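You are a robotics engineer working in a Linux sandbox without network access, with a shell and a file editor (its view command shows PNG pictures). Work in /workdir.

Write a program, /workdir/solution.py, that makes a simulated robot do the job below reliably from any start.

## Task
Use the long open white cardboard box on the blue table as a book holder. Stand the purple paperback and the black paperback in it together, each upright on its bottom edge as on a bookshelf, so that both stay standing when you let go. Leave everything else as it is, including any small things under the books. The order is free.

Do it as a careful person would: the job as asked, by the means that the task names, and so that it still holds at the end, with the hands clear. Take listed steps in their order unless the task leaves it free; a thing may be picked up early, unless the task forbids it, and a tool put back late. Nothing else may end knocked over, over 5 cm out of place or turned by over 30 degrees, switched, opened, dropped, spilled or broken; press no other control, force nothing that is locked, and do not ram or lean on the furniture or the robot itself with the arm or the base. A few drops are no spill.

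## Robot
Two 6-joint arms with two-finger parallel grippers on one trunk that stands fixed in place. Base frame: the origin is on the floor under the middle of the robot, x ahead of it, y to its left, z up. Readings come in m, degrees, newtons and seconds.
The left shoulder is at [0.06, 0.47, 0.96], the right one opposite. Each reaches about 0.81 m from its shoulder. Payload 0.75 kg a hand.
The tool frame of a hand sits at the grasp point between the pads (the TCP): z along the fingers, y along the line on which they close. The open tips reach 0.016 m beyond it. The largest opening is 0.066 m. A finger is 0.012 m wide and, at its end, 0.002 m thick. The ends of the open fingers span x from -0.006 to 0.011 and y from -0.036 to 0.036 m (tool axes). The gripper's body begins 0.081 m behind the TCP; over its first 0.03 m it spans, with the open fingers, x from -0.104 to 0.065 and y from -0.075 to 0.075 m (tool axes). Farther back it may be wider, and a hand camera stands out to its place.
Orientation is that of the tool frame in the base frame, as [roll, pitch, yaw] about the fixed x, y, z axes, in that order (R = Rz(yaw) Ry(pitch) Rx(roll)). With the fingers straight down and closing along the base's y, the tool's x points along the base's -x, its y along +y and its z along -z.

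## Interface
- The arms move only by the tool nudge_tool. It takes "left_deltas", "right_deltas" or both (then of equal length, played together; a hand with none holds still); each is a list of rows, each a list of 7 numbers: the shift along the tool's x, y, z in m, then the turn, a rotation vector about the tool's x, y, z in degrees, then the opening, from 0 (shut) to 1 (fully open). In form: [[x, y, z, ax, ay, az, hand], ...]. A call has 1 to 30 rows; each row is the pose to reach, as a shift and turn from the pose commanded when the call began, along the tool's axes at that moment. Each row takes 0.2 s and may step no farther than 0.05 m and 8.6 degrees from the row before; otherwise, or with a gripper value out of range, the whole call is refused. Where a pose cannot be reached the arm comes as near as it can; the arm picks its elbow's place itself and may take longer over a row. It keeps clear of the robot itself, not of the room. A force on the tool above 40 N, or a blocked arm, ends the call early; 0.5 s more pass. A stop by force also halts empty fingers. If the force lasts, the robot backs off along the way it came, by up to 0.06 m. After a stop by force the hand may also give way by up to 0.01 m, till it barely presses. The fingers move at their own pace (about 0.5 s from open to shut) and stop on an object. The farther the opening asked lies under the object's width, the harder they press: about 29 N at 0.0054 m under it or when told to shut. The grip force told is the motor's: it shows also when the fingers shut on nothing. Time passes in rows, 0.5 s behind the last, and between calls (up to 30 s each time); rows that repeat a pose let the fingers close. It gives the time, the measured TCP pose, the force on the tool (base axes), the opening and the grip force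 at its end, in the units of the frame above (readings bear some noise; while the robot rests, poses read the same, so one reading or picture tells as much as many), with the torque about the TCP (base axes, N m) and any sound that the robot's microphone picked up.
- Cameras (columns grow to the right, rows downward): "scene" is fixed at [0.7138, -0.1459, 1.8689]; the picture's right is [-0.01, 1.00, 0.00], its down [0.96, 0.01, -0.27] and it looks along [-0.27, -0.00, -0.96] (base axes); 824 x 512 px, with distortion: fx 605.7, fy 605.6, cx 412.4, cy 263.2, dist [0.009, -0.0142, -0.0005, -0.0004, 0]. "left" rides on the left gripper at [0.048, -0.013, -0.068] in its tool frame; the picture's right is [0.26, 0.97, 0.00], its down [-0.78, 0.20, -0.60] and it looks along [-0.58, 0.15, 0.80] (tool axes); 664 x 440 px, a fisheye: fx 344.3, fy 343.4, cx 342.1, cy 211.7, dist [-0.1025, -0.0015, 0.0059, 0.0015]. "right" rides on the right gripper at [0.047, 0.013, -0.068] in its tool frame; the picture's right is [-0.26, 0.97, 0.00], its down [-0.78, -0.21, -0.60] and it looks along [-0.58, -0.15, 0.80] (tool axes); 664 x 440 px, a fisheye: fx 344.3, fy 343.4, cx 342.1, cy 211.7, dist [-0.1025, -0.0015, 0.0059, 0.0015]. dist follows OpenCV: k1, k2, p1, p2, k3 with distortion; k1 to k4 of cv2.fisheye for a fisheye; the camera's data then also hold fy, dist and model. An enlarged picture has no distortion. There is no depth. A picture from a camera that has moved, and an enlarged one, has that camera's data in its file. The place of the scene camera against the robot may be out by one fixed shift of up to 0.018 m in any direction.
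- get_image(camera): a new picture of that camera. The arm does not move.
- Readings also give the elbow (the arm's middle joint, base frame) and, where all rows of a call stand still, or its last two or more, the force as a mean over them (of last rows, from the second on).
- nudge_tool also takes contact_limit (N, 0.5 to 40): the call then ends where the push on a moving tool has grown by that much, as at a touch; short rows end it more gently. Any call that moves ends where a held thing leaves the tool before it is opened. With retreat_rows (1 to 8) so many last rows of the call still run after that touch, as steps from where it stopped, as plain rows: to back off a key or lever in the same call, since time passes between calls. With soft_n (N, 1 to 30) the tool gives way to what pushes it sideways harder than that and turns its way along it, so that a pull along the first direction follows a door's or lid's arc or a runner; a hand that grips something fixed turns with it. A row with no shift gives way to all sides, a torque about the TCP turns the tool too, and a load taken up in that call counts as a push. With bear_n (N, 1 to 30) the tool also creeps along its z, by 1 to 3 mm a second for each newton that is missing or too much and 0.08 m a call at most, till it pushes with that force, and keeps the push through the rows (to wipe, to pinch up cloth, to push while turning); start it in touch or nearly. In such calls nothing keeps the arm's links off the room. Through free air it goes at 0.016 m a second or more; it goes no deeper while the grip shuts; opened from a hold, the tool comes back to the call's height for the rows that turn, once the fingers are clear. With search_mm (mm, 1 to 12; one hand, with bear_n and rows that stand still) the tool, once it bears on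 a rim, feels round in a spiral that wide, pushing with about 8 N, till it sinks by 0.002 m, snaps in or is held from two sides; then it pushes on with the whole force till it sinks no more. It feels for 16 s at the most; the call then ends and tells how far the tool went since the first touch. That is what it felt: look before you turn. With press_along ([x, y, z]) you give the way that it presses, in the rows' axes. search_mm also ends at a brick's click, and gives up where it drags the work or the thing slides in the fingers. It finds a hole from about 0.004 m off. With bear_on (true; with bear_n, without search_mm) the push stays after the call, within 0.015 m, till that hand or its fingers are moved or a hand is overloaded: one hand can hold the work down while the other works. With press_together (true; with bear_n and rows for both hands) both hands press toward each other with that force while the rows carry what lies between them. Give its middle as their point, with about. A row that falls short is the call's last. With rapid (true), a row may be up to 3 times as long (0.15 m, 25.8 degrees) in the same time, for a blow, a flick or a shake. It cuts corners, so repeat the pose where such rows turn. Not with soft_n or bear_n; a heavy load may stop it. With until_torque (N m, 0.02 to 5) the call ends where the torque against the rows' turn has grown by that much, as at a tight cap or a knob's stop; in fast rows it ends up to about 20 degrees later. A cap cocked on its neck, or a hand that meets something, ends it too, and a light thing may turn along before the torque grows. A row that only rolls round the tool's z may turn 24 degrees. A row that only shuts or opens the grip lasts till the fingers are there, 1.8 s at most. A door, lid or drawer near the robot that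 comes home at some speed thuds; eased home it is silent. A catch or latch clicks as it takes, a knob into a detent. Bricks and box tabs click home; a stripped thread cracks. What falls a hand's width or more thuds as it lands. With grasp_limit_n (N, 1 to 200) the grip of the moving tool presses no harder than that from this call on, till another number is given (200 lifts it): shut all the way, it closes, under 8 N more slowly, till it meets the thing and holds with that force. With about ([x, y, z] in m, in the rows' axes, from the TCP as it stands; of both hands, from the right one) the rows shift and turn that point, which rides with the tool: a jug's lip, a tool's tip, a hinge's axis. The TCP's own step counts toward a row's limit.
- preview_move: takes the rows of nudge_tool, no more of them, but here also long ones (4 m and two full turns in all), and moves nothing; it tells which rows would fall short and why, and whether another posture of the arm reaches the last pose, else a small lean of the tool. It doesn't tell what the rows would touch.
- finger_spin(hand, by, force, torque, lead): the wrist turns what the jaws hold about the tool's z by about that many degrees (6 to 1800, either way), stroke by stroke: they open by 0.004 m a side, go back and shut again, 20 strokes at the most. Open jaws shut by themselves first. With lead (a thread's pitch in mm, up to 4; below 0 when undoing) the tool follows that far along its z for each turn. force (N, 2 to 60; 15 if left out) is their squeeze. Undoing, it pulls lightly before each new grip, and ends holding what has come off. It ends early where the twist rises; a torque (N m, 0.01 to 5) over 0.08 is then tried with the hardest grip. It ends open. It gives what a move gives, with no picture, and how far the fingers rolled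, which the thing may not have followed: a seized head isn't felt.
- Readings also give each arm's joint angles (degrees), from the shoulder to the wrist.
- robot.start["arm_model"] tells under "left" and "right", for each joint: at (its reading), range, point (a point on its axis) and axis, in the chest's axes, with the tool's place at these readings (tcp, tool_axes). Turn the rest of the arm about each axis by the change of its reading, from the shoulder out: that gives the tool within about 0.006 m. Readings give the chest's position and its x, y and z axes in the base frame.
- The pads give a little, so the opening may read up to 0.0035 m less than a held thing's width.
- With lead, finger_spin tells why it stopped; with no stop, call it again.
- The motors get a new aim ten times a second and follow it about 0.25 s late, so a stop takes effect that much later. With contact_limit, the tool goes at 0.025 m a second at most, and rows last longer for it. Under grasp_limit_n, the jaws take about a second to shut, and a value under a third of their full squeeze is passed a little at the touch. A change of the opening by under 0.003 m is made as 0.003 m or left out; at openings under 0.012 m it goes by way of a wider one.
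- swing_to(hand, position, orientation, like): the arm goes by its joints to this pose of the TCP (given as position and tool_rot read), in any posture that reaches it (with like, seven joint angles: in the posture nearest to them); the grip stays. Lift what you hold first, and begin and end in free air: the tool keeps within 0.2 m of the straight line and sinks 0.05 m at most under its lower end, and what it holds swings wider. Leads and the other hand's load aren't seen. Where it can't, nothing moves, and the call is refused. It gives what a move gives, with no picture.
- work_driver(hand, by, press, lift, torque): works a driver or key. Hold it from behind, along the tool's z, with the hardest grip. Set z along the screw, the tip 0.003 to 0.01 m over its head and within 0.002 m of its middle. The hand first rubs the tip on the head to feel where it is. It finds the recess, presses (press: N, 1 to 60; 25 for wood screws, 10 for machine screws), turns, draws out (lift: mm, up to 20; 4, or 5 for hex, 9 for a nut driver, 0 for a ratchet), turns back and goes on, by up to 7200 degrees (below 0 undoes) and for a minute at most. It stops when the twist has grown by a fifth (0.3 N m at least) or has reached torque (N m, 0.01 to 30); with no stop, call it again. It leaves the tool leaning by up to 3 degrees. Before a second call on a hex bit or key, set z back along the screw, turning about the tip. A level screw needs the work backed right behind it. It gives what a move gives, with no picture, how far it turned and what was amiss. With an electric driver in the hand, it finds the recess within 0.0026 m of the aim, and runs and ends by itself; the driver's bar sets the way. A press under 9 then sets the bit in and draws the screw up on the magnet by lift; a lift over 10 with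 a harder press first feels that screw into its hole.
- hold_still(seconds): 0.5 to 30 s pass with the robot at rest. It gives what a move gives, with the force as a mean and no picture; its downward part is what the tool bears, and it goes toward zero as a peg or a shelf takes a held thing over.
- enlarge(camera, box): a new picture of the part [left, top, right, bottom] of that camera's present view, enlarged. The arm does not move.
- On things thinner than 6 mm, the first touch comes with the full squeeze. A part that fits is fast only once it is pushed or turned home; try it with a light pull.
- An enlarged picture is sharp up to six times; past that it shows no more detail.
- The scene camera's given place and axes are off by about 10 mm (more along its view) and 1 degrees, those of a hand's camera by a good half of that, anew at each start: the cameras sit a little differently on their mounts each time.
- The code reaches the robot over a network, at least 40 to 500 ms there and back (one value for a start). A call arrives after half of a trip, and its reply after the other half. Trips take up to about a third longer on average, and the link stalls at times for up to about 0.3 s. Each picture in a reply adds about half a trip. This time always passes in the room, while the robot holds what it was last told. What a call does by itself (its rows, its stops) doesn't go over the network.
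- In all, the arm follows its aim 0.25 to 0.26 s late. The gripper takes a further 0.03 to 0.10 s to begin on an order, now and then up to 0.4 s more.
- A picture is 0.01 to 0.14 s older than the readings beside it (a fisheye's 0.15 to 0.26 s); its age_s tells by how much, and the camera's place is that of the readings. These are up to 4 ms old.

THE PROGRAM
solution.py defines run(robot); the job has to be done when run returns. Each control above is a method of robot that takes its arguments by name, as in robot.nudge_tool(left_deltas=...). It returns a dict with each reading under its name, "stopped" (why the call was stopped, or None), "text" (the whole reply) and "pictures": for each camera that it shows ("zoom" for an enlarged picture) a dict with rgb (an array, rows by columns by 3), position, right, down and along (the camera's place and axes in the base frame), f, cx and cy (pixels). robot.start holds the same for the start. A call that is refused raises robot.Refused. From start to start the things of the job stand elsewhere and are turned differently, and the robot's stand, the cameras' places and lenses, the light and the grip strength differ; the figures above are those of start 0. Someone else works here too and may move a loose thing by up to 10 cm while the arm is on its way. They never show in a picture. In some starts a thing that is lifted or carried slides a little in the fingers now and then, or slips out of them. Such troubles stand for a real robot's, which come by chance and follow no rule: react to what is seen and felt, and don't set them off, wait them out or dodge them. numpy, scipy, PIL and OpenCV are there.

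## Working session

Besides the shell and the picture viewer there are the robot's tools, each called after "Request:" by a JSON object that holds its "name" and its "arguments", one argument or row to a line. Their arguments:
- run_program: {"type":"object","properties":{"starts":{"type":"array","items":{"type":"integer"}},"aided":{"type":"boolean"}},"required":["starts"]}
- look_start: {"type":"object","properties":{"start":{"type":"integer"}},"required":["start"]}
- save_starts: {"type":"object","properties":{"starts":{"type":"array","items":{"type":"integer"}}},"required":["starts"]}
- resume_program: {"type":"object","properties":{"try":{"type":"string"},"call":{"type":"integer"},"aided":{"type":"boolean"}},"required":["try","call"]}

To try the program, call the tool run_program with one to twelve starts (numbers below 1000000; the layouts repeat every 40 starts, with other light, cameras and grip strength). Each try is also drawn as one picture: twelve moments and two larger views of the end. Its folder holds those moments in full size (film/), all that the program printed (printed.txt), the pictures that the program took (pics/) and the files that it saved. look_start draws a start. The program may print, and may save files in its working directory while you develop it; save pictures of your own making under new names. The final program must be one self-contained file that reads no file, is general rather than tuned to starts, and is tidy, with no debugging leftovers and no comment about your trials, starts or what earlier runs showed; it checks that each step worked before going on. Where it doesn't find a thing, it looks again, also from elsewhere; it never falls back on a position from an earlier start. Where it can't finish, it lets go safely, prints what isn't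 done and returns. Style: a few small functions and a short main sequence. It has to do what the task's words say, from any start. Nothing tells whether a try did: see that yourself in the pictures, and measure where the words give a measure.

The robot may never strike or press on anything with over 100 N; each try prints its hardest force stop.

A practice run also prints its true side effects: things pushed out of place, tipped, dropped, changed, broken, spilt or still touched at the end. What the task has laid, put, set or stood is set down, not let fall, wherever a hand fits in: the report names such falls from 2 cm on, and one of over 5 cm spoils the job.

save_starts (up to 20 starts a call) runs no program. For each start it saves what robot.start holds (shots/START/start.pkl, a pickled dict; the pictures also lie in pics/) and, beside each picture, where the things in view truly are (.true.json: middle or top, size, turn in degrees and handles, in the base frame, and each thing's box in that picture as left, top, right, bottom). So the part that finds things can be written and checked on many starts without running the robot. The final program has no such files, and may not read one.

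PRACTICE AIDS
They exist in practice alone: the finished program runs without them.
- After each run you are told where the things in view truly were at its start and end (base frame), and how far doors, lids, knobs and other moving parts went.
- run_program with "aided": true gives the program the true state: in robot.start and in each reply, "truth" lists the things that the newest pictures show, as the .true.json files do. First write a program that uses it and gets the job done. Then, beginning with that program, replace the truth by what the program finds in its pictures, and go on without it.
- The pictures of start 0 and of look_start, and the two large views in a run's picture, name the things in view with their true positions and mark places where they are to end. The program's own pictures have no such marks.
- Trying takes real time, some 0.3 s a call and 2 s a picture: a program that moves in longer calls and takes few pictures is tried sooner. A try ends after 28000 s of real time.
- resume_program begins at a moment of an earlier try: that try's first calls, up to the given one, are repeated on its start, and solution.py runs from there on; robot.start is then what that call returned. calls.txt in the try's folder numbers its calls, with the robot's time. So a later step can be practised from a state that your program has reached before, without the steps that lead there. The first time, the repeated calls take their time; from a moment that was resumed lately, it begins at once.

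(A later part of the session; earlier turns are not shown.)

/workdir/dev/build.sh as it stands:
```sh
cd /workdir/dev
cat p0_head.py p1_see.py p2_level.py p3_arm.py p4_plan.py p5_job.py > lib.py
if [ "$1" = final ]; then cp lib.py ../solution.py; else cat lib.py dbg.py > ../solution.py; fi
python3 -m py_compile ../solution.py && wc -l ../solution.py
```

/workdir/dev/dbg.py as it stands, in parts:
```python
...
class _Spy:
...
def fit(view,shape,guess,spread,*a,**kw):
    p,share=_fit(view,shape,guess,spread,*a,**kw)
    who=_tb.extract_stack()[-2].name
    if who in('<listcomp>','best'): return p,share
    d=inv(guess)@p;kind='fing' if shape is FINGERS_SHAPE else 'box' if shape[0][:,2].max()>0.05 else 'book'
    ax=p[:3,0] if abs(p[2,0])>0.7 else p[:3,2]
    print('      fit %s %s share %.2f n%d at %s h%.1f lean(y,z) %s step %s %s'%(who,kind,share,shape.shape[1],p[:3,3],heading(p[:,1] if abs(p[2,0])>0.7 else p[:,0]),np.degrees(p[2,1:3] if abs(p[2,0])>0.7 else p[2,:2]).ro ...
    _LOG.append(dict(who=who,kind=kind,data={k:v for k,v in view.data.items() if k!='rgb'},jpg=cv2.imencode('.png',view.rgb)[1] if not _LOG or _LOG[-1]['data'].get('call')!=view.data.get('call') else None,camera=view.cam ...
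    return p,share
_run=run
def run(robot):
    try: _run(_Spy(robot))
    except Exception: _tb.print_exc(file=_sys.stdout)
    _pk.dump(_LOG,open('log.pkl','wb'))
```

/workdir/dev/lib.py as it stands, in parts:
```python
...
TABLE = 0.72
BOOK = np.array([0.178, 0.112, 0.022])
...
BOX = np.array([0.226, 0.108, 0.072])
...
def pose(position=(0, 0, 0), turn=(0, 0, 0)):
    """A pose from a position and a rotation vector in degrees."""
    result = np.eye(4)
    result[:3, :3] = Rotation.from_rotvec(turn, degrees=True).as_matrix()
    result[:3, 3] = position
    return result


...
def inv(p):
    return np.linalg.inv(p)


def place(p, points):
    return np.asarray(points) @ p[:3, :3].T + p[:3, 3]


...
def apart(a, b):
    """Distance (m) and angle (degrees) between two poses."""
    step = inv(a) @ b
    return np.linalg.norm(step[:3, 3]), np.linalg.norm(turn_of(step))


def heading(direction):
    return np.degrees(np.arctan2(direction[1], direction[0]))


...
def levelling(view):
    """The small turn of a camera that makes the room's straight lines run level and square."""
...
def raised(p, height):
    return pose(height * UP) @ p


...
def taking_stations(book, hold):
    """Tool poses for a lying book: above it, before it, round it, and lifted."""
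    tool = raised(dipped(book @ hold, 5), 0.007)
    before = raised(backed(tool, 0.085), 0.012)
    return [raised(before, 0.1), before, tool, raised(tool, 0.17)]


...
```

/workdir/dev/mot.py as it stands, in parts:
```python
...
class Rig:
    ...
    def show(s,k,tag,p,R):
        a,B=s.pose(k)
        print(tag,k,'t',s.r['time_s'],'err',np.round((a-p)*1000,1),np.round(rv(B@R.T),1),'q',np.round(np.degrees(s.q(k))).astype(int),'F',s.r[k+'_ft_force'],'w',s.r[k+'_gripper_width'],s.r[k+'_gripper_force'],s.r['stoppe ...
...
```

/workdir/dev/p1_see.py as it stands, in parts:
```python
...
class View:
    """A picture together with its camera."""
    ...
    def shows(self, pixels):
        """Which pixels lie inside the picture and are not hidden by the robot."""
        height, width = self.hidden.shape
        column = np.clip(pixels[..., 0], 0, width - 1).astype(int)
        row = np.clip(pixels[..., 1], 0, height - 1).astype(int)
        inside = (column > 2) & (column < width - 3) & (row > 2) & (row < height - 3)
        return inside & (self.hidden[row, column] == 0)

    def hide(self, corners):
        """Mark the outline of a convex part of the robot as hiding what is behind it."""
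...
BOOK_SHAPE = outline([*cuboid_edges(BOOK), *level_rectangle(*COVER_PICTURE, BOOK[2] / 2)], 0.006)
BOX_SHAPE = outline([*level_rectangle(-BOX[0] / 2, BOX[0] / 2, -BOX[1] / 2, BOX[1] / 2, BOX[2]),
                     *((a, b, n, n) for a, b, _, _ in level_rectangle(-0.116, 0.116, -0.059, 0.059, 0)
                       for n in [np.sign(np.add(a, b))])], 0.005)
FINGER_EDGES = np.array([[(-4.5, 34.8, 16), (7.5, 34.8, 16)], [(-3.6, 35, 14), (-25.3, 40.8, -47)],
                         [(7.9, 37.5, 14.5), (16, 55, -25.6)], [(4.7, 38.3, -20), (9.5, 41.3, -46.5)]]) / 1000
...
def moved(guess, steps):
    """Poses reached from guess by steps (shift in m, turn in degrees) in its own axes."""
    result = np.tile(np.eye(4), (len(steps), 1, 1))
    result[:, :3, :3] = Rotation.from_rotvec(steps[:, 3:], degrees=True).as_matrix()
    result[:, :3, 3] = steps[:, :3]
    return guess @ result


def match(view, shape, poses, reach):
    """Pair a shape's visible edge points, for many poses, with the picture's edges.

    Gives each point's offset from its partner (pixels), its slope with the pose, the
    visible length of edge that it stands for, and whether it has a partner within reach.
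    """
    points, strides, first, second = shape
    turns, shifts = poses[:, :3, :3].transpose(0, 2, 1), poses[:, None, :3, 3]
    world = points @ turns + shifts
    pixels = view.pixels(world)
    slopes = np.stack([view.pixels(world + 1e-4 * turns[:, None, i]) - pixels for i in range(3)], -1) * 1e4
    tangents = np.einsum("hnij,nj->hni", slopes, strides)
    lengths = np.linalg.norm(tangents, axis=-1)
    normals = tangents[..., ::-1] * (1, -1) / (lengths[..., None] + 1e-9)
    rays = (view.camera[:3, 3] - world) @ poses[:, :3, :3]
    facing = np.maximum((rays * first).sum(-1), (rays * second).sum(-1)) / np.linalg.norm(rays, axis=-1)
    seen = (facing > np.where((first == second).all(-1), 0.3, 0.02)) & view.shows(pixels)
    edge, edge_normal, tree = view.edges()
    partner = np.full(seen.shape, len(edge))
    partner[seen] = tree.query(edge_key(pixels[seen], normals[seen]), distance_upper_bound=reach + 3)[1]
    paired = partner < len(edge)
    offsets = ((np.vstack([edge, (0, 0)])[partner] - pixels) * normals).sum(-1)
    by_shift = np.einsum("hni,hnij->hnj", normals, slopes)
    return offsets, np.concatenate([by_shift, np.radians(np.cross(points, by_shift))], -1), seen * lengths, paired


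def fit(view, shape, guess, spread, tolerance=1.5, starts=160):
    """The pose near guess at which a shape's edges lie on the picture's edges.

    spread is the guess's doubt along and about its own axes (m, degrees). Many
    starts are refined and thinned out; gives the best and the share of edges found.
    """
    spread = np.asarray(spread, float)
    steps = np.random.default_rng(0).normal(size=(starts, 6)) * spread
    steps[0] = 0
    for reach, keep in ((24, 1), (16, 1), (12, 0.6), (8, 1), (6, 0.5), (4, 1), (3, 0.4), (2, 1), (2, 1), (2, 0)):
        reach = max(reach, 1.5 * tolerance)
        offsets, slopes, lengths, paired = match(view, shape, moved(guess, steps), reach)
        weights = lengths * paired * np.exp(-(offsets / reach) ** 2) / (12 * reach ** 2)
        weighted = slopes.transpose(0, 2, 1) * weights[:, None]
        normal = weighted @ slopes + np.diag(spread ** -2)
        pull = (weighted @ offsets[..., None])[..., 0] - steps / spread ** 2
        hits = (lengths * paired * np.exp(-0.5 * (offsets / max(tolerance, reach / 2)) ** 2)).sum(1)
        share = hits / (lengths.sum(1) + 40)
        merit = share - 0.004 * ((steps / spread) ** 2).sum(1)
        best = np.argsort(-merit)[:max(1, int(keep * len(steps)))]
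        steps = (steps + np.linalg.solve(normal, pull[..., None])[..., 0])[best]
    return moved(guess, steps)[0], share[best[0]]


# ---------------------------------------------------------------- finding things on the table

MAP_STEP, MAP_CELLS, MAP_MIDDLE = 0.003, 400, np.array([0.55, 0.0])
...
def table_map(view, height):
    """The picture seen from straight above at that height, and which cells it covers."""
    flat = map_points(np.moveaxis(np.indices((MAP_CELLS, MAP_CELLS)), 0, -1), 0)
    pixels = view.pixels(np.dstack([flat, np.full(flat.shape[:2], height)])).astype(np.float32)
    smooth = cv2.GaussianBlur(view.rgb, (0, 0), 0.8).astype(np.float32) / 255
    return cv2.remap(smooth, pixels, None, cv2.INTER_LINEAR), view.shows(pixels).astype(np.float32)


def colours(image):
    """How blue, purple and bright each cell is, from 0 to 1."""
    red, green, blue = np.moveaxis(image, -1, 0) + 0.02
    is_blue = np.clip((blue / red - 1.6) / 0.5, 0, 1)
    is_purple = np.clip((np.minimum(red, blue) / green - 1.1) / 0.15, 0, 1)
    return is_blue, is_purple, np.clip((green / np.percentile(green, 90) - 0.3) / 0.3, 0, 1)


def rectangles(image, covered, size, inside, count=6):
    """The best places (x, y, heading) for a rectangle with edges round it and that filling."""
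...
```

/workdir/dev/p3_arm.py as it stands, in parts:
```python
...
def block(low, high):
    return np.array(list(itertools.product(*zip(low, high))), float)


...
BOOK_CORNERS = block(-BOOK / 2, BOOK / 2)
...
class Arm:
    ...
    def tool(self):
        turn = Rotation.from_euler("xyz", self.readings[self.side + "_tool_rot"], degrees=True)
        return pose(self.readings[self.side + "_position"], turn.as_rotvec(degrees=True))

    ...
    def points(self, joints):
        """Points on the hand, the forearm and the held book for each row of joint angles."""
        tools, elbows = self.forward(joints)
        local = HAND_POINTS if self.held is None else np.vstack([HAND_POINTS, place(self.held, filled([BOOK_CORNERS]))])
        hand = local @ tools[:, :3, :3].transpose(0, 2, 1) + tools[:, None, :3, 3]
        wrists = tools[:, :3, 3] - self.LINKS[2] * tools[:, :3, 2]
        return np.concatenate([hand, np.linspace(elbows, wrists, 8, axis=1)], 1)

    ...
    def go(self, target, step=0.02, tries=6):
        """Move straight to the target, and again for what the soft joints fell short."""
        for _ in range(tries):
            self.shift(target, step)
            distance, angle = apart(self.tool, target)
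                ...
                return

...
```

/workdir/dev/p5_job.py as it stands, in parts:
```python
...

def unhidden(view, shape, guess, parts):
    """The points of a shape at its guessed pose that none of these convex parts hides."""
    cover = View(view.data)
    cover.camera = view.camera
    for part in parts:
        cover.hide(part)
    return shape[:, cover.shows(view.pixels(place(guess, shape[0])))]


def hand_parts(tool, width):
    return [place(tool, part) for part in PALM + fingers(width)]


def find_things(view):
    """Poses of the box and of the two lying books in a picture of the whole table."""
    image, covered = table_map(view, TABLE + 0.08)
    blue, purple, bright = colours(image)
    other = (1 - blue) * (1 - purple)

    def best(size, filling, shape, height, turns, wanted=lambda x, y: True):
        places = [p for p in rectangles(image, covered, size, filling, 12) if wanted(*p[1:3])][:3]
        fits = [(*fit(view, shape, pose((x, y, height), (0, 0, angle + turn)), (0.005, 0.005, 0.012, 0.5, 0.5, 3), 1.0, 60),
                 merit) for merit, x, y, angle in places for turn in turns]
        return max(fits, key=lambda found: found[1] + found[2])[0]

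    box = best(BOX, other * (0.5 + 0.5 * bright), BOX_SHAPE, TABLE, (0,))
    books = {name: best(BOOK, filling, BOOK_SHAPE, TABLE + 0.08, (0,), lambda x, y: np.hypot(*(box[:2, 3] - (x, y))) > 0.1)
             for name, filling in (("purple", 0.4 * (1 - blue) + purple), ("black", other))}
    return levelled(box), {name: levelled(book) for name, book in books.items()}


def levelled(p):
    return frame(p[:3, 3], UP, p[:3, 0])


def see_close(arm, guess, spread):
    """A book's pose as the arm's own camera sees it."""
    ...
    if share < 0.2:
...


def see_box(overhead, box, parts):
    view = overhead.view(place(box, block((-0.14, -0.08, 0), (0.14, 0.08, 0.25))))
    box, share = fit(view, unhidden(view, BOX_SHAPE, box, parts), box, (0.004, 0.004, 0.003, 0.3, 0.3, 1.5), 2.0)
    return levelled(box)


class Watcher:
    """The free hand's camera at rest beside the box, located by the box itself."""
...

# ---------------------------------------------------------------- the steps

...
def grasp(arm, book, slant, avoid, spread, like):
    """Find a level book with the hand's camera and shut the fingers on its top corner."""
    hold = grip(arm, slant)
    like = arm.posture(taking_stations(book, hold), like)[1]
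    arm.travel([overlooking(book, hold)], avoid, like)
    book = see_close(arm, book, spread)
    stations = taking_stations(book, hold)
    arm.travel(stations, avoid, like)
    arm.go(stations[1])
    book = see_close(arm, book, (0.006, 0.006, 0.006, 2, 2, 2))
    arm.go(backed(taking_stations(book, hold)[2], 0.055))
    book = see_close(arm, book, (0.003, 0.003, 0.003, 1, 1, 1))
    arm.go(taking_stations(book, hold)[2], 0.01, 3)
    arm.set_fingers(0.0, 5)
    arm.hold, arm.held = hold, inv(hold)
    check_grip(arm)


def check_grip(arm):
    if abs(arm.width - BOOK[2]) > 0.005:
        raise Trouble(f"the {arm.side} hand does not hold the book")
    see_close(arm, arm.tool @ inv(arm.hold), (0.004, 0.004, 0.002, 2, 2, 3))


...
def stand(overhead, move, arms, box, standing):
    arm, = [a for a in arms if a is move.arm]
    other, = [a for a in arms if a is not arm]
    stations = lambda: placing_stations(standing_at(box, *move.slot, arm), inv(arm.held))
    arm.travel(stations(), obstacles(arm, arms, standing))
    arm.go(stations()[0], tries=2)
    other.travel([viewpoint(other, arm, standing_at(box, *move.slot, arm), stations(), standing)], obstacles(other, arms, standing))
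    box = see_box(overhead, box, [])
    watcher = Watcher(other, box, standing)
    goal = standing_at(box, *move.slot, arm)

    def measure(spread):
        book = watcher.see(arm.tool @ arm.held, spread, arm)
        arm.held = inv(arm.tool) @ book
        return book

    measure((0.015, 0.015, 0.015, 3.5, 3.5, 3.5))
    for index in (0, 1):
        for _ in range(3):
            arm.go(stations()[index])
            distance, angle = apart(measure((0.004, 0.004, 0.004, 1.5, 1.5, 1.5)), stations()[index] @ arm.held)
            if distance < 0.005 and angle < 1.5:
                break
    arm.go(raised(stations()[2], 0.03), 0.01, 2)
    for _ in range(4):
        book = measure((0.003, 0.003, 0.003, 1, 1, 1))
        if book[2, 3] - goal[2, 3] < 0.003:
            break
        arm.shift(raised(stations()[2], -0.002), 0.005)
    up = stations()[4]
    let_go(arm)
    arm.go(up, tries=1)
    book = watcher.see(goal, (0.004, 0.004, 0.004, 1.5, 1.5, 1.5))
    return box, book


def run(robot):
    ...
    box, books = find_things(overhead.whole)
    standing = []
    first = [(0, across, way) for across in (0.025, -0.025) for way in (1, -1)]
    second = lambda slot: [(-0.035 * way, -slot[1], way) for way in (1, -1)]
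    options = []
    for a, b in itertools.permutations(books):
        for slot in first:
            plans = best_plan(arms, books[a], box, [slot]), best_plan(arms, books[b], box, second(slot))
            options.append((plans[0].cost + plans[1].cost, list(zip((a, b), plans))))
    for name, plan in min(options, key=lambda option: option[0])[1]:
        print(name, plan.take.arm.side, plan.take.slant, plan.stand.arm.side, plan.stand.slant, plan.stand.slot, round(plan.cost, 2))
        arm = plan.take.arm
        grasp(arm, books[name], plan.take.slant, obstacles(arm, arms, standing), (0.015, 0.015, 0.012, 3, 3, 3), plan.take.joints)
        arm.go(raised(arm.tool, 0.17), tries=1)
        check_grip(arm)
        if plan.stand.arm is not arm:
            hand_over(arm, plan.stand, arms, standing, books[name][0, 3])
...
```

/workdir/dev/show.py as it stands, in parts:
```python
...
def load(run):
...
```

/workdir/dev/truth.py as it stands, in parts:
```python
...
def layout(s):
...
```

View /workdir/view/a.png

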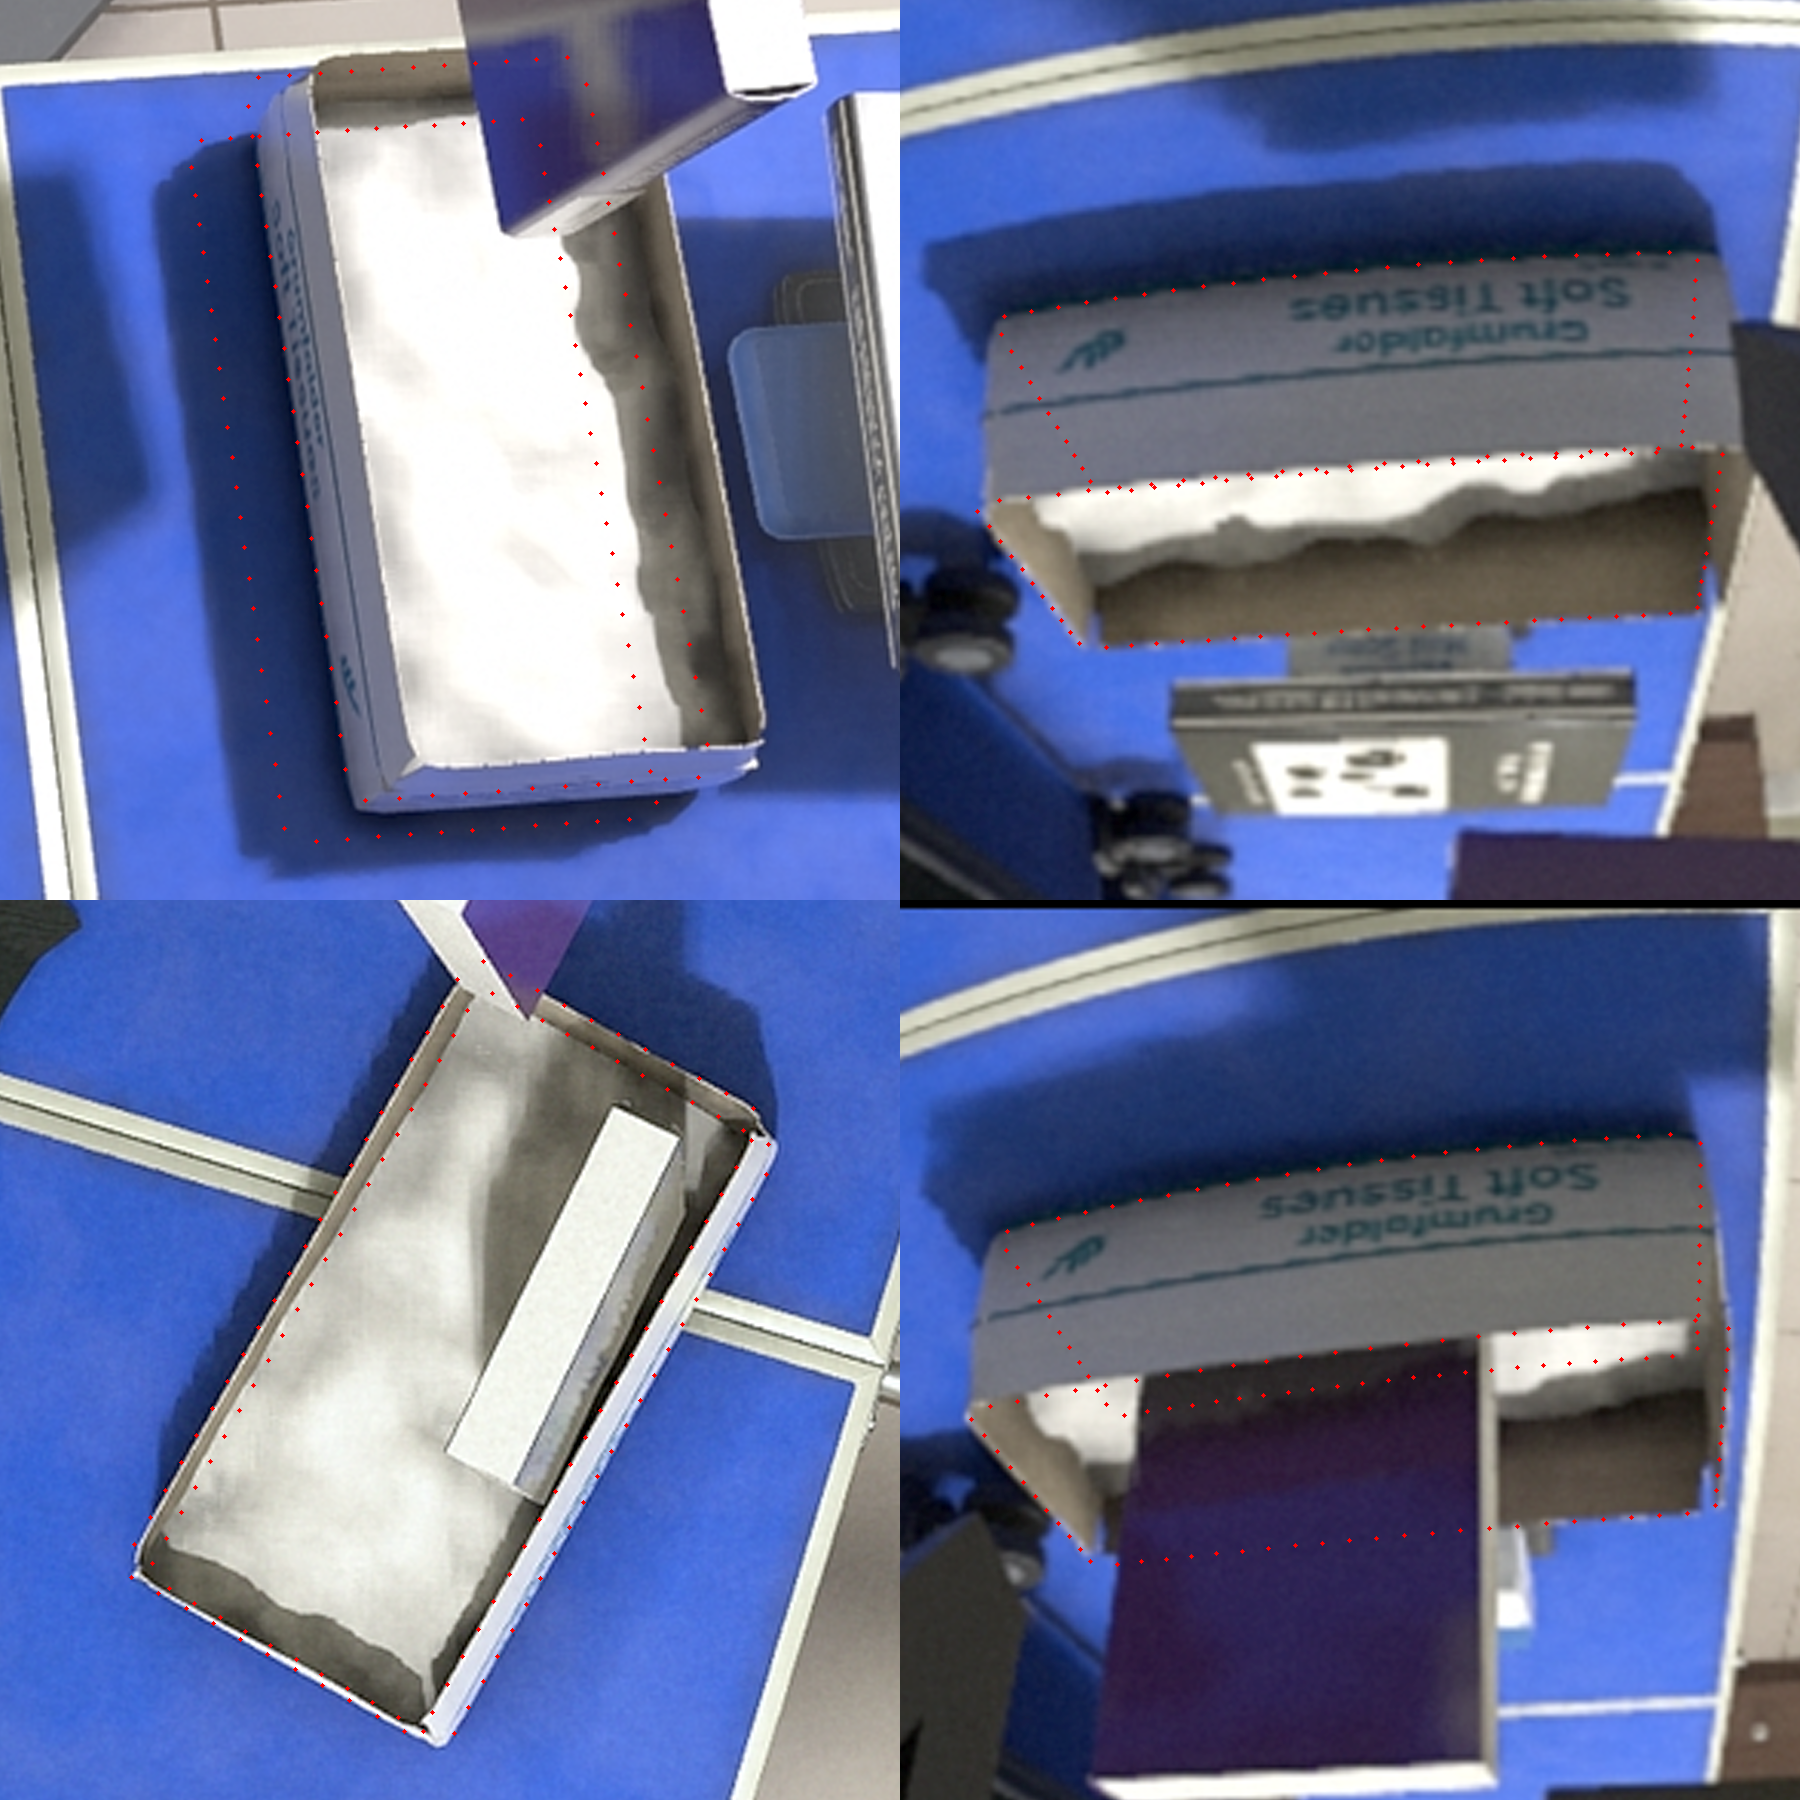

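```bash
cd /workdir/dev; python3 - <<'E'
s=open('p1_see.py').read()
s=s.replace('''def fit(view, shape, guess, spread, tolerance=1.5, starts=160):''','''def fit(view, shape, guess, spread, tolerance=1.5, starts=300, colour=None):''')
s=s.replace('''    starts are refined and thinned out; gives the best and the share of edges found.
''','''    starts are refined and thinned out; gives the best and the share of edges found.
    colour, if given, holds points of the shape and a map of where they may lie.
''')
s=s.replace('''        offsets, slopes, lengths, paired = match(view, shape, moved(guess, steps), reach)
''','''        poses = moved(guess, steps)
        offsets, slopes, lengths, paired = match(view, shape, poses, reach)
''')
s=s.replace('''        merit = share - 0.004''','''        if colour:
            pixels = view.pixels(place(poses, colour[0]))
            share *= map_coordinates(colour[1], pixels.T[::-1], order=0, mode="nearest").mean(0) ** 2
        merit = share - 0.004''')
s=s.replace('''    turns, shifts = poses[:, :3, :3].transpose(0, 2, 1), poses[:, None, :3, 3]
    world = points @ turns + shifts
''','''    world = place(poses, points)
''').replace("turns[:, None, i]","poses[:, None, :3, i]")
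s=s.replace('''FINGER_EDGES = np''','''BOX_INSIDE = BOX_SHAPE[0, ::3] * (0.96, 0.92, 1)
BOOK_TOP = np.array([(-BOOK[0] / 2, y, z) for y in np.linspace(-0.052, 0.052, 12) for z in (-0.007, 0.007)])
FINGER_EDGES = np''')
s=s.replace('''# ---------------------------------------------------------------- finding things on the table
''','''def fit_box(view, guess, spread, parts=()):
    """The box's pose and share of edges found; no table may show through it."""
    not_table = 1 - colours(cv2.GaussianBlur(view.rgb, (0, 0), 1) / 255)[0]
    return fit(view, unhidden(view, BOX_SHAPE, guess, parts), guess, spread, colour=(BOX_INSIDE, not_table))


def fit_upright(view, guess, spread, parts=()):
    """The pose of an upright book seen from above, where its pale page edges show."""
    pale = np.clip(2.5 * view.rgb.min(2) / np.percentile(view.rgb[..., 1], 99) - 0.5, 0, 1)
    top = BOOK_TOP[free_of(view, place(guess, BOOK_TOP), parts)]
    if len(top) < 6:
        return guess, 0.0
    return fit(view, unhidden(view, BOOK_SHAPE, guess, parts), guess, spread, colour=(top, pale))


def free_of(view, points, parts):
    """Which points show beside these convex parts."""
    cover = View(view.data)
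    cover.camera = view.camera
    for part in parts:
        cover.hide(part)
    return cover.shows(view.pixels(points))


def unhidden(view, shape, guess, parts):
    return shape[:, free_of(view, place(guess, shape[0]), parts)]


# ---------------------------------------------------------------- finding things on the table
''')
open('p1_see.py','w').write(s)
s=open('p0_head.py').read()
s=s.replace('''    return np.asarray(points) @ p[:3, :3].T + p[:3, 3]''','''    """Points of a thing's own frame at its pose, or at each of many poses."""
    shift = p[:3, 3] if p.ndim == 2 else p[:, None, :3, 3]
    return np.asarray(points) @ np.swapaxes(p[..., :3, :3], -1, -2) + shift''')
open('p0_head.py','w').write(s)
s=open('p3_arm.py').read()
s=s.replace('''        hand = local @ tools[:, :3, :3].transpose(0, 2, 1) + tools[:, None, :3, 3]
''','').replace("np.concatenate([hand, np","np.concatenate([place(tools, local), np")
open('p3_arm.py','w').write(s)
s=open('p5_job.py').read()
s=s.replace(s[s.index('def unhidden('):s.index('def hand_parts')],'')
s=s.replace(s[s.index('def find_things('):s.index('def levelled')],'''def find_things(view):
    """Poses of the box and of the two lying books in a picture of the whole table."""
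    image, covered = table_map(view, TABLE + 0.08)
    blue, purple, bright = colours(image)
    other = (1 - blue) * (1 - purple)

    def best(size, filling, height, refine, wanted=lambda x, y: True):
        places = [p for p in rectangles(image, covered, size, filling, 12) if wanted(*p[1:3])][:3]
        fits = [(*refine(pose((x, y, height), (0, 0, angle))), merit) for merit, x, y, angle in places]
        return levelled(max(fits, key=lambda found: found[1] + found[2])[0])

    spread = (0.008, 0.008, 0.012, 0.3, 0.3, 3)
    box = best(BOX, other * (0.5 + 0.5 * bright), TABLE, lambda guess: fit_box(view, guess, spread))
    books = {name: best(BOOK, filling, TABLE + 0.08, lambda guess: fit(view, BOOK_SHAPE, guess, spread, 1.0, 100),
                        lambda x, y: np.hypot(*(box[:2, 3] - (x, y))) > 0.1)
             for name, filling in (("purple", 0.4 * (1 - blue) + purple), ("black", other))}
    return box, books


''')
s=s.replace(s[s.index('def see_box('):s.index('# ---------------------------------------------------------------- the steps')],'''class Watch:
    """Two views of the box: from above for places, from the free hand for tilt and height."""

    def __init__(self, overhead, arm, box, holder, standing):
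        self.overhead, self.arm = overhead, arm
        self.books = [place(book, BOOK_CORNERS) for book in standing]
        parts = [*self.books, *hand_parts(holder.tool, holder.width), place(holder.tool @ holder.held, BOOK_CORNERS)]
        self.region = place(box, block((-0.2, -0.08, 0), (0.2, 0.08, 0.38)))
        box, share = fit_box(overhead.view(self.region), box, (0.004, 0.004, 0.003, 0.3, 0.3, 1.5), parts)
        self.box = levelled(box)
        view = arm.view()
        seen, share = fit_box(view, self.box, (0.015, 0.015, 0.015, 2.5, 2.5, 2.5), self.books)
        self.camera = self.box @ inv(seen) @ view.camera

    def see(self, guess, doubt, holder=None):
        """The pose of a book over or in the box."""
        side = self.arm.view()
        side.camera = self.camera
        hand = hand_parts(guess @ holder.hold, holder.width) if holder else []
        nearer = [b for b in self.books if (b.mean(0) - guess[:3, 3]) @ self.camera[:3, 2] < 0]
        shape = unhidden(side, BOOK_SHAPE, guess, hand + nearer)
        shape = shape[:, place(guess, shape[0])[:, 2] > self.box[2, 3] + BOX[2]]
        book, share = fit(side, shape, guess, doubt * np.array([0.004, 0.004, 0.004, 1, 1, 1]))
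        hand = hand_parts(book @ holder.hold, holder.width) if holder else []
        above, share = fit_upright(self.overhead.view(self.region), book, (0.0005, 0.008, 0.008, 1, 0.2, 0.2), hand)
        if share < 0.2:
            return book
        self.camera = pose(above[:3, 3] - book[:3, 3]) @ self.camera
        return above


''')
s=s.replace('''    box = see_box(overhead, box, [])
    watcher = Watcher(other, box, standing)
''','''    watcher = Watch(overhead, other, box, arm, standing)
    box = watcher.box
''')
s=s.replace("measure((0.015, 0.015, 0.015, 3.5, 3.5, 3.5))","measure(3.5)").replace("measure((0.004, 0.004, 0.004, 1.5, 1.5, 1.5))","measure(1.2)").replace("measure((0.003, 0.003, 0.003, 1, 1, 1))","measure(0.8)").replace("watcher.see(goal, (0.004, 0.004, 0.004, 1.5, 1.5, 1.5))","watcher.see(goal, 1.2)")
s=s.replace('''    arm.go(raised(stations()[2], 0.03), 0.01, 2)
    for _ in range(4):
        book = measure(0.8)
        if book[2, 3] - goal[2, 3] < 0.003:
            break
        arm.shift(raised(stations()[2], -0.002), 0.005)
''','''    arm.go(raised(stations()[2], 0.03), 0.01, 2)
    measure(0.8)
    floor = stations()[2]
    for _ in range(3):
        arm.shift(raised(floor, -0.002), 0.005)
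        if arm.tool[2, 3] - floor[2, 3] < 0.006:
            break
    measure(0.8)
''')
s=s.replace('''    book = see_close(arm, book, (0.003, 0.003, 0.003, 1, 1, 1))
    arm.go(taking_stations(book, hold)[2], 0.01, 3)
''','''    book = see_close(arm, book, (0.005, 0.005, 0.005, 1, 1, 1))
    arm.go(taking_stations(book, hold)[2], 0.01, 2)
    book = see_close(arm, book, (0.004, 0.004, 0.004, 0.7, 0.7, 0.7))
    if apart(arm.tool, taking_stations(book, hold)[2])[0] > 0.004:
        arm.go(taking_stations(book, hold)[2], 0.01, 3)
''')
s=s.replace("(0.004, 0.004, 0.002, 2, 2, 3))","(0.004, 0.004, 0.002, 1, 1, 2))")
s=s.replace('''            options.append((plans[0].cost + plans[1].cost, list''','''            watcher = [arm for arm in arms if arm is not plans[1].stand.arm][0]
            hiding = place(inv(box), watcher.shoulder)[1] * slot[1] > 0
            options.append((plans[0].cost + plans[1].cost + 0.2 * hiding, list''')
open('p5_job.py','w').write(s)
s=open('dbg.py').read()
s=s.replace("if who in('<listcomp>','best'): return p,share","if any(x.name=='find_things' for x in _tb.extract_stack()): return p,share")
s=s.replace("args=a,","args=a,kw={k:v for k,v in kw.items() if k!='colour'},")
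s=s.replace('''_run=run
def run(robot):
    try: _run(_Spy(robot))
    except Exception: _tb.print_exc(file=_sys.stdout)
''','''_run=run
def run(robot):
    out=_sys.stdout;_sys.stdout=f=open('trace.txt','w')
    try: _run(_Spy(robot))
    except Exception: _tb.print_exc(file=f);_tb.print_exc(file=out,limit=-3)
    f.close();_sys.stdout=out
''')
open('dbg.py','w').write(s)
E
sh build.sh
cat > t_find.py <<'E'
from lib import *
from truth import *; import pickle,time
np.set_printoptions(suppress=True,linewidth=200)
for s in range(40):
    d=pickle.load(open(f'../shots/{s}/start.pkl','rb'));v=View(d['pictures']['scene']);T=layout(s);t0=time.time()
    v.camera[:3,:3]=levelling(v)@v.camera[:3,:3]
    box,B=find_things(v);e=[(B['purple'][:3,3]-T[0]['centre']),B['black'][:3,3]-T[1]['centre'],box[:3,3]-[*T[2]['centre'][:2],0.72]]
    print(s,(e[0]*1000).round(),((e[1]-e[0])*1000).round(),((e[2]-e[0])*1000).round(),round(heading(B['purple'][:,0]),1),round(heading(B['black'][:,0]),1),round((heading(box[:,0])-T[2]['yaw']+90)%180-90,1),round(time.time()-t0,1))
E
python3 t_find.py
```

```text
898 ../solution.py
0 [12.  8. -1.] [-0.  0. -3.] [ 7. -4.  3.] -7.6 -4.1 2.8 3.7
1 [ 6. 12. -2.] [-1. -2. -2.] [ 12. -13.  13.] -7.5 -4.6 -0.8 3.5
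2 [-15.   6.   6.] [ 0.  3. -2.] [-1. -1. -2.] -7.6 -4.5 -0.0 3.5
3 [-14.   6.  -3.] [-0. -3.  2.] [ -8. -17.   3.] -8.0 -3.9 0.1 3.5
4 [-2.  0.  5.] [0. 0. 2.] [ 2. -2. -0.] -7.6 -4.2 0.0 3.5
5 [ -1. -10.  -6.] [ 1. -3.  2.] [ 14. -19.  12.] -7.8 -4.7 -1.6 3.6
6 [-7. -7.  6.] [1. 3. 0.] [2. 0. 5.] -7.7 -4.8 0.2 3.6
7 [ 8. 14. -6.] [ 0. -1.  3.] [ 5.  5. 11.] -7.6 -4.2 3.1 3.6
8 [-22.  -5.  -6.] [1. 1. 4.] [7. 7. 3.] -7.7 -4.0 0.4 3.7
9 [5. 8. 1.] [1. 2. 5.] [9. 9. 5.] -7.9 -4.5 0.3 3.6
10 [-20.  -1.  -1.] [-0. -1.  1.] [-12. -17.  -6.] -7.5 -4.9 0.6 3.6
11 [-12.  -5.  -4.] [ 0.  1. -2.] [2. 6. 7.] -7.6 -3.6 2.5 3.7
12 [15. -0.  2.] [1. 1. 5.] [2. 2. 3.] -7.7 -4.5 -0.4 3.7
13 [-14.  -1. -20.] [ 1. -9.  8.] [ 10. -14.  25.] -7.4 -3.5 0.9 3.8
14 [13.  2.  3.] [-1.  2. -4.] [ 2.  1. -2.] -7.4 -4.2 0.5 3.6
15 [ -8. -15.  -5.] [ 0. -3. -0.] [ 3. -5.  5.] -7.5 -4.2 1.8 3.7
16 [  7. -10.   7.] [-2.  2. -7.] [ 14. -14. -10.] -7.6 -4.6 -0.1 3.7
17 [12. -7. -3.] [0. 3. 6.] [-0.  7.  5.] -7.3 -4.2 -0.5 3.7
18 [15. -3. -5.] [-2. -4.  4.] [-13.   4.   6.] -6.9 -4.8 -0.5 3.7
19 [ 0. -6. -6.] [ 0. -2.  0.] [  7. -16.   1.] -7.6 -4.0 -0.5 3.7
20 [-16.  -5. -13.] [ 1. -2.  2.] [16.  1. 17.] -7.6 -4.4 0.8 3.7
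21 [-12.  -7. -14.] [-0. -6.  2.] [ 11. -12.  18.] -7.3 -3.4 -0.5 3.6
22 [ 21. -11.  -3.] [-1. -1. -3.] [ 3. -7.  5.] -7.4 -4.1 -2.5 3.7
23 [ 4.  0. -3.] [-0. -0. -2.] [10. -8.  2.] -7.7 -4.8 1.2 3.7
24 [-5. 15. 14.] [ -2.  10. -11.] [-1.  4. -2.] -7.7 -3.8 0.7 3.6
25 [ -4. -10.  -4.] [ 0. -0. -0.] [10.  1.  0.] -7.6 -4.3 -0.4 3.7
26 [ 11. -13.  -5.] [ 0. -3. -0.] [ 11. -17.  -1.] -7.6 -4.0 -0.3 3.7
27 [ 9. -7.  8.] [ 1.  3. -3.] [  0. -13.  -1.] -8.1 -5.3 0.5 3.7
28 [-3. -9.  4.] [-1.  3. -4.] [ 2. -1. -2.] -7.5 -4.3 -0.3 3.6
29 [-18.   3.  -3.] [ 0. -0. -1.] [ 10. -16.  -1.] -8.0 -3.8 1.0 3.7
30 [ 2. 18. -9.] [ 0. -7.  2.] [ 0. -3. -4.] -7.2 -4.2 -0.5 3.6
31 [-1. 12.  5.] [ 0.  2. -2.] [  6. -10.   3.] -7.7 -4.6 -1.7 3.5
32 [ 7. -4.  5.] [ 0.  4. -2.] [  3. -15.  -2.] -8.2 -4.2 0.9 3.7
33 [ -6. -24.   7.] [-2.  2. -7.] [12. -6. -1.] -7.6 -3.2 0.3 3.6
34 [-13.   6.  -2.] [ 0.  0. -0.] [1. 3. 6.] -7.6 -3.6 -0.9 3.6
35 [-4. -4.  1.] [1. 0. 3.] [7. 8. 5.] -7.7 -4.4 -0.4 3.7
36 [  6.  14. -18.] [ 0. -8.  6.] [  2. -12.  16.] -7.3 -4.4 0.5 3.7
37 [  8.  -6. -10.] [ 1. -5.  2.] [  6. -17.  27.] -7.9 -4.3 0.6 3.6
38 [-4. -5.  6.] [1. 1. 4.] [2. 1. 1.] -7.9 -4.5 -0.2 3.6
39 [  6. -16.  -7.] [ 1. -4.  1.] [ 5. -8. 18.] -8.2 -4.4 -0.6 3.7
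```

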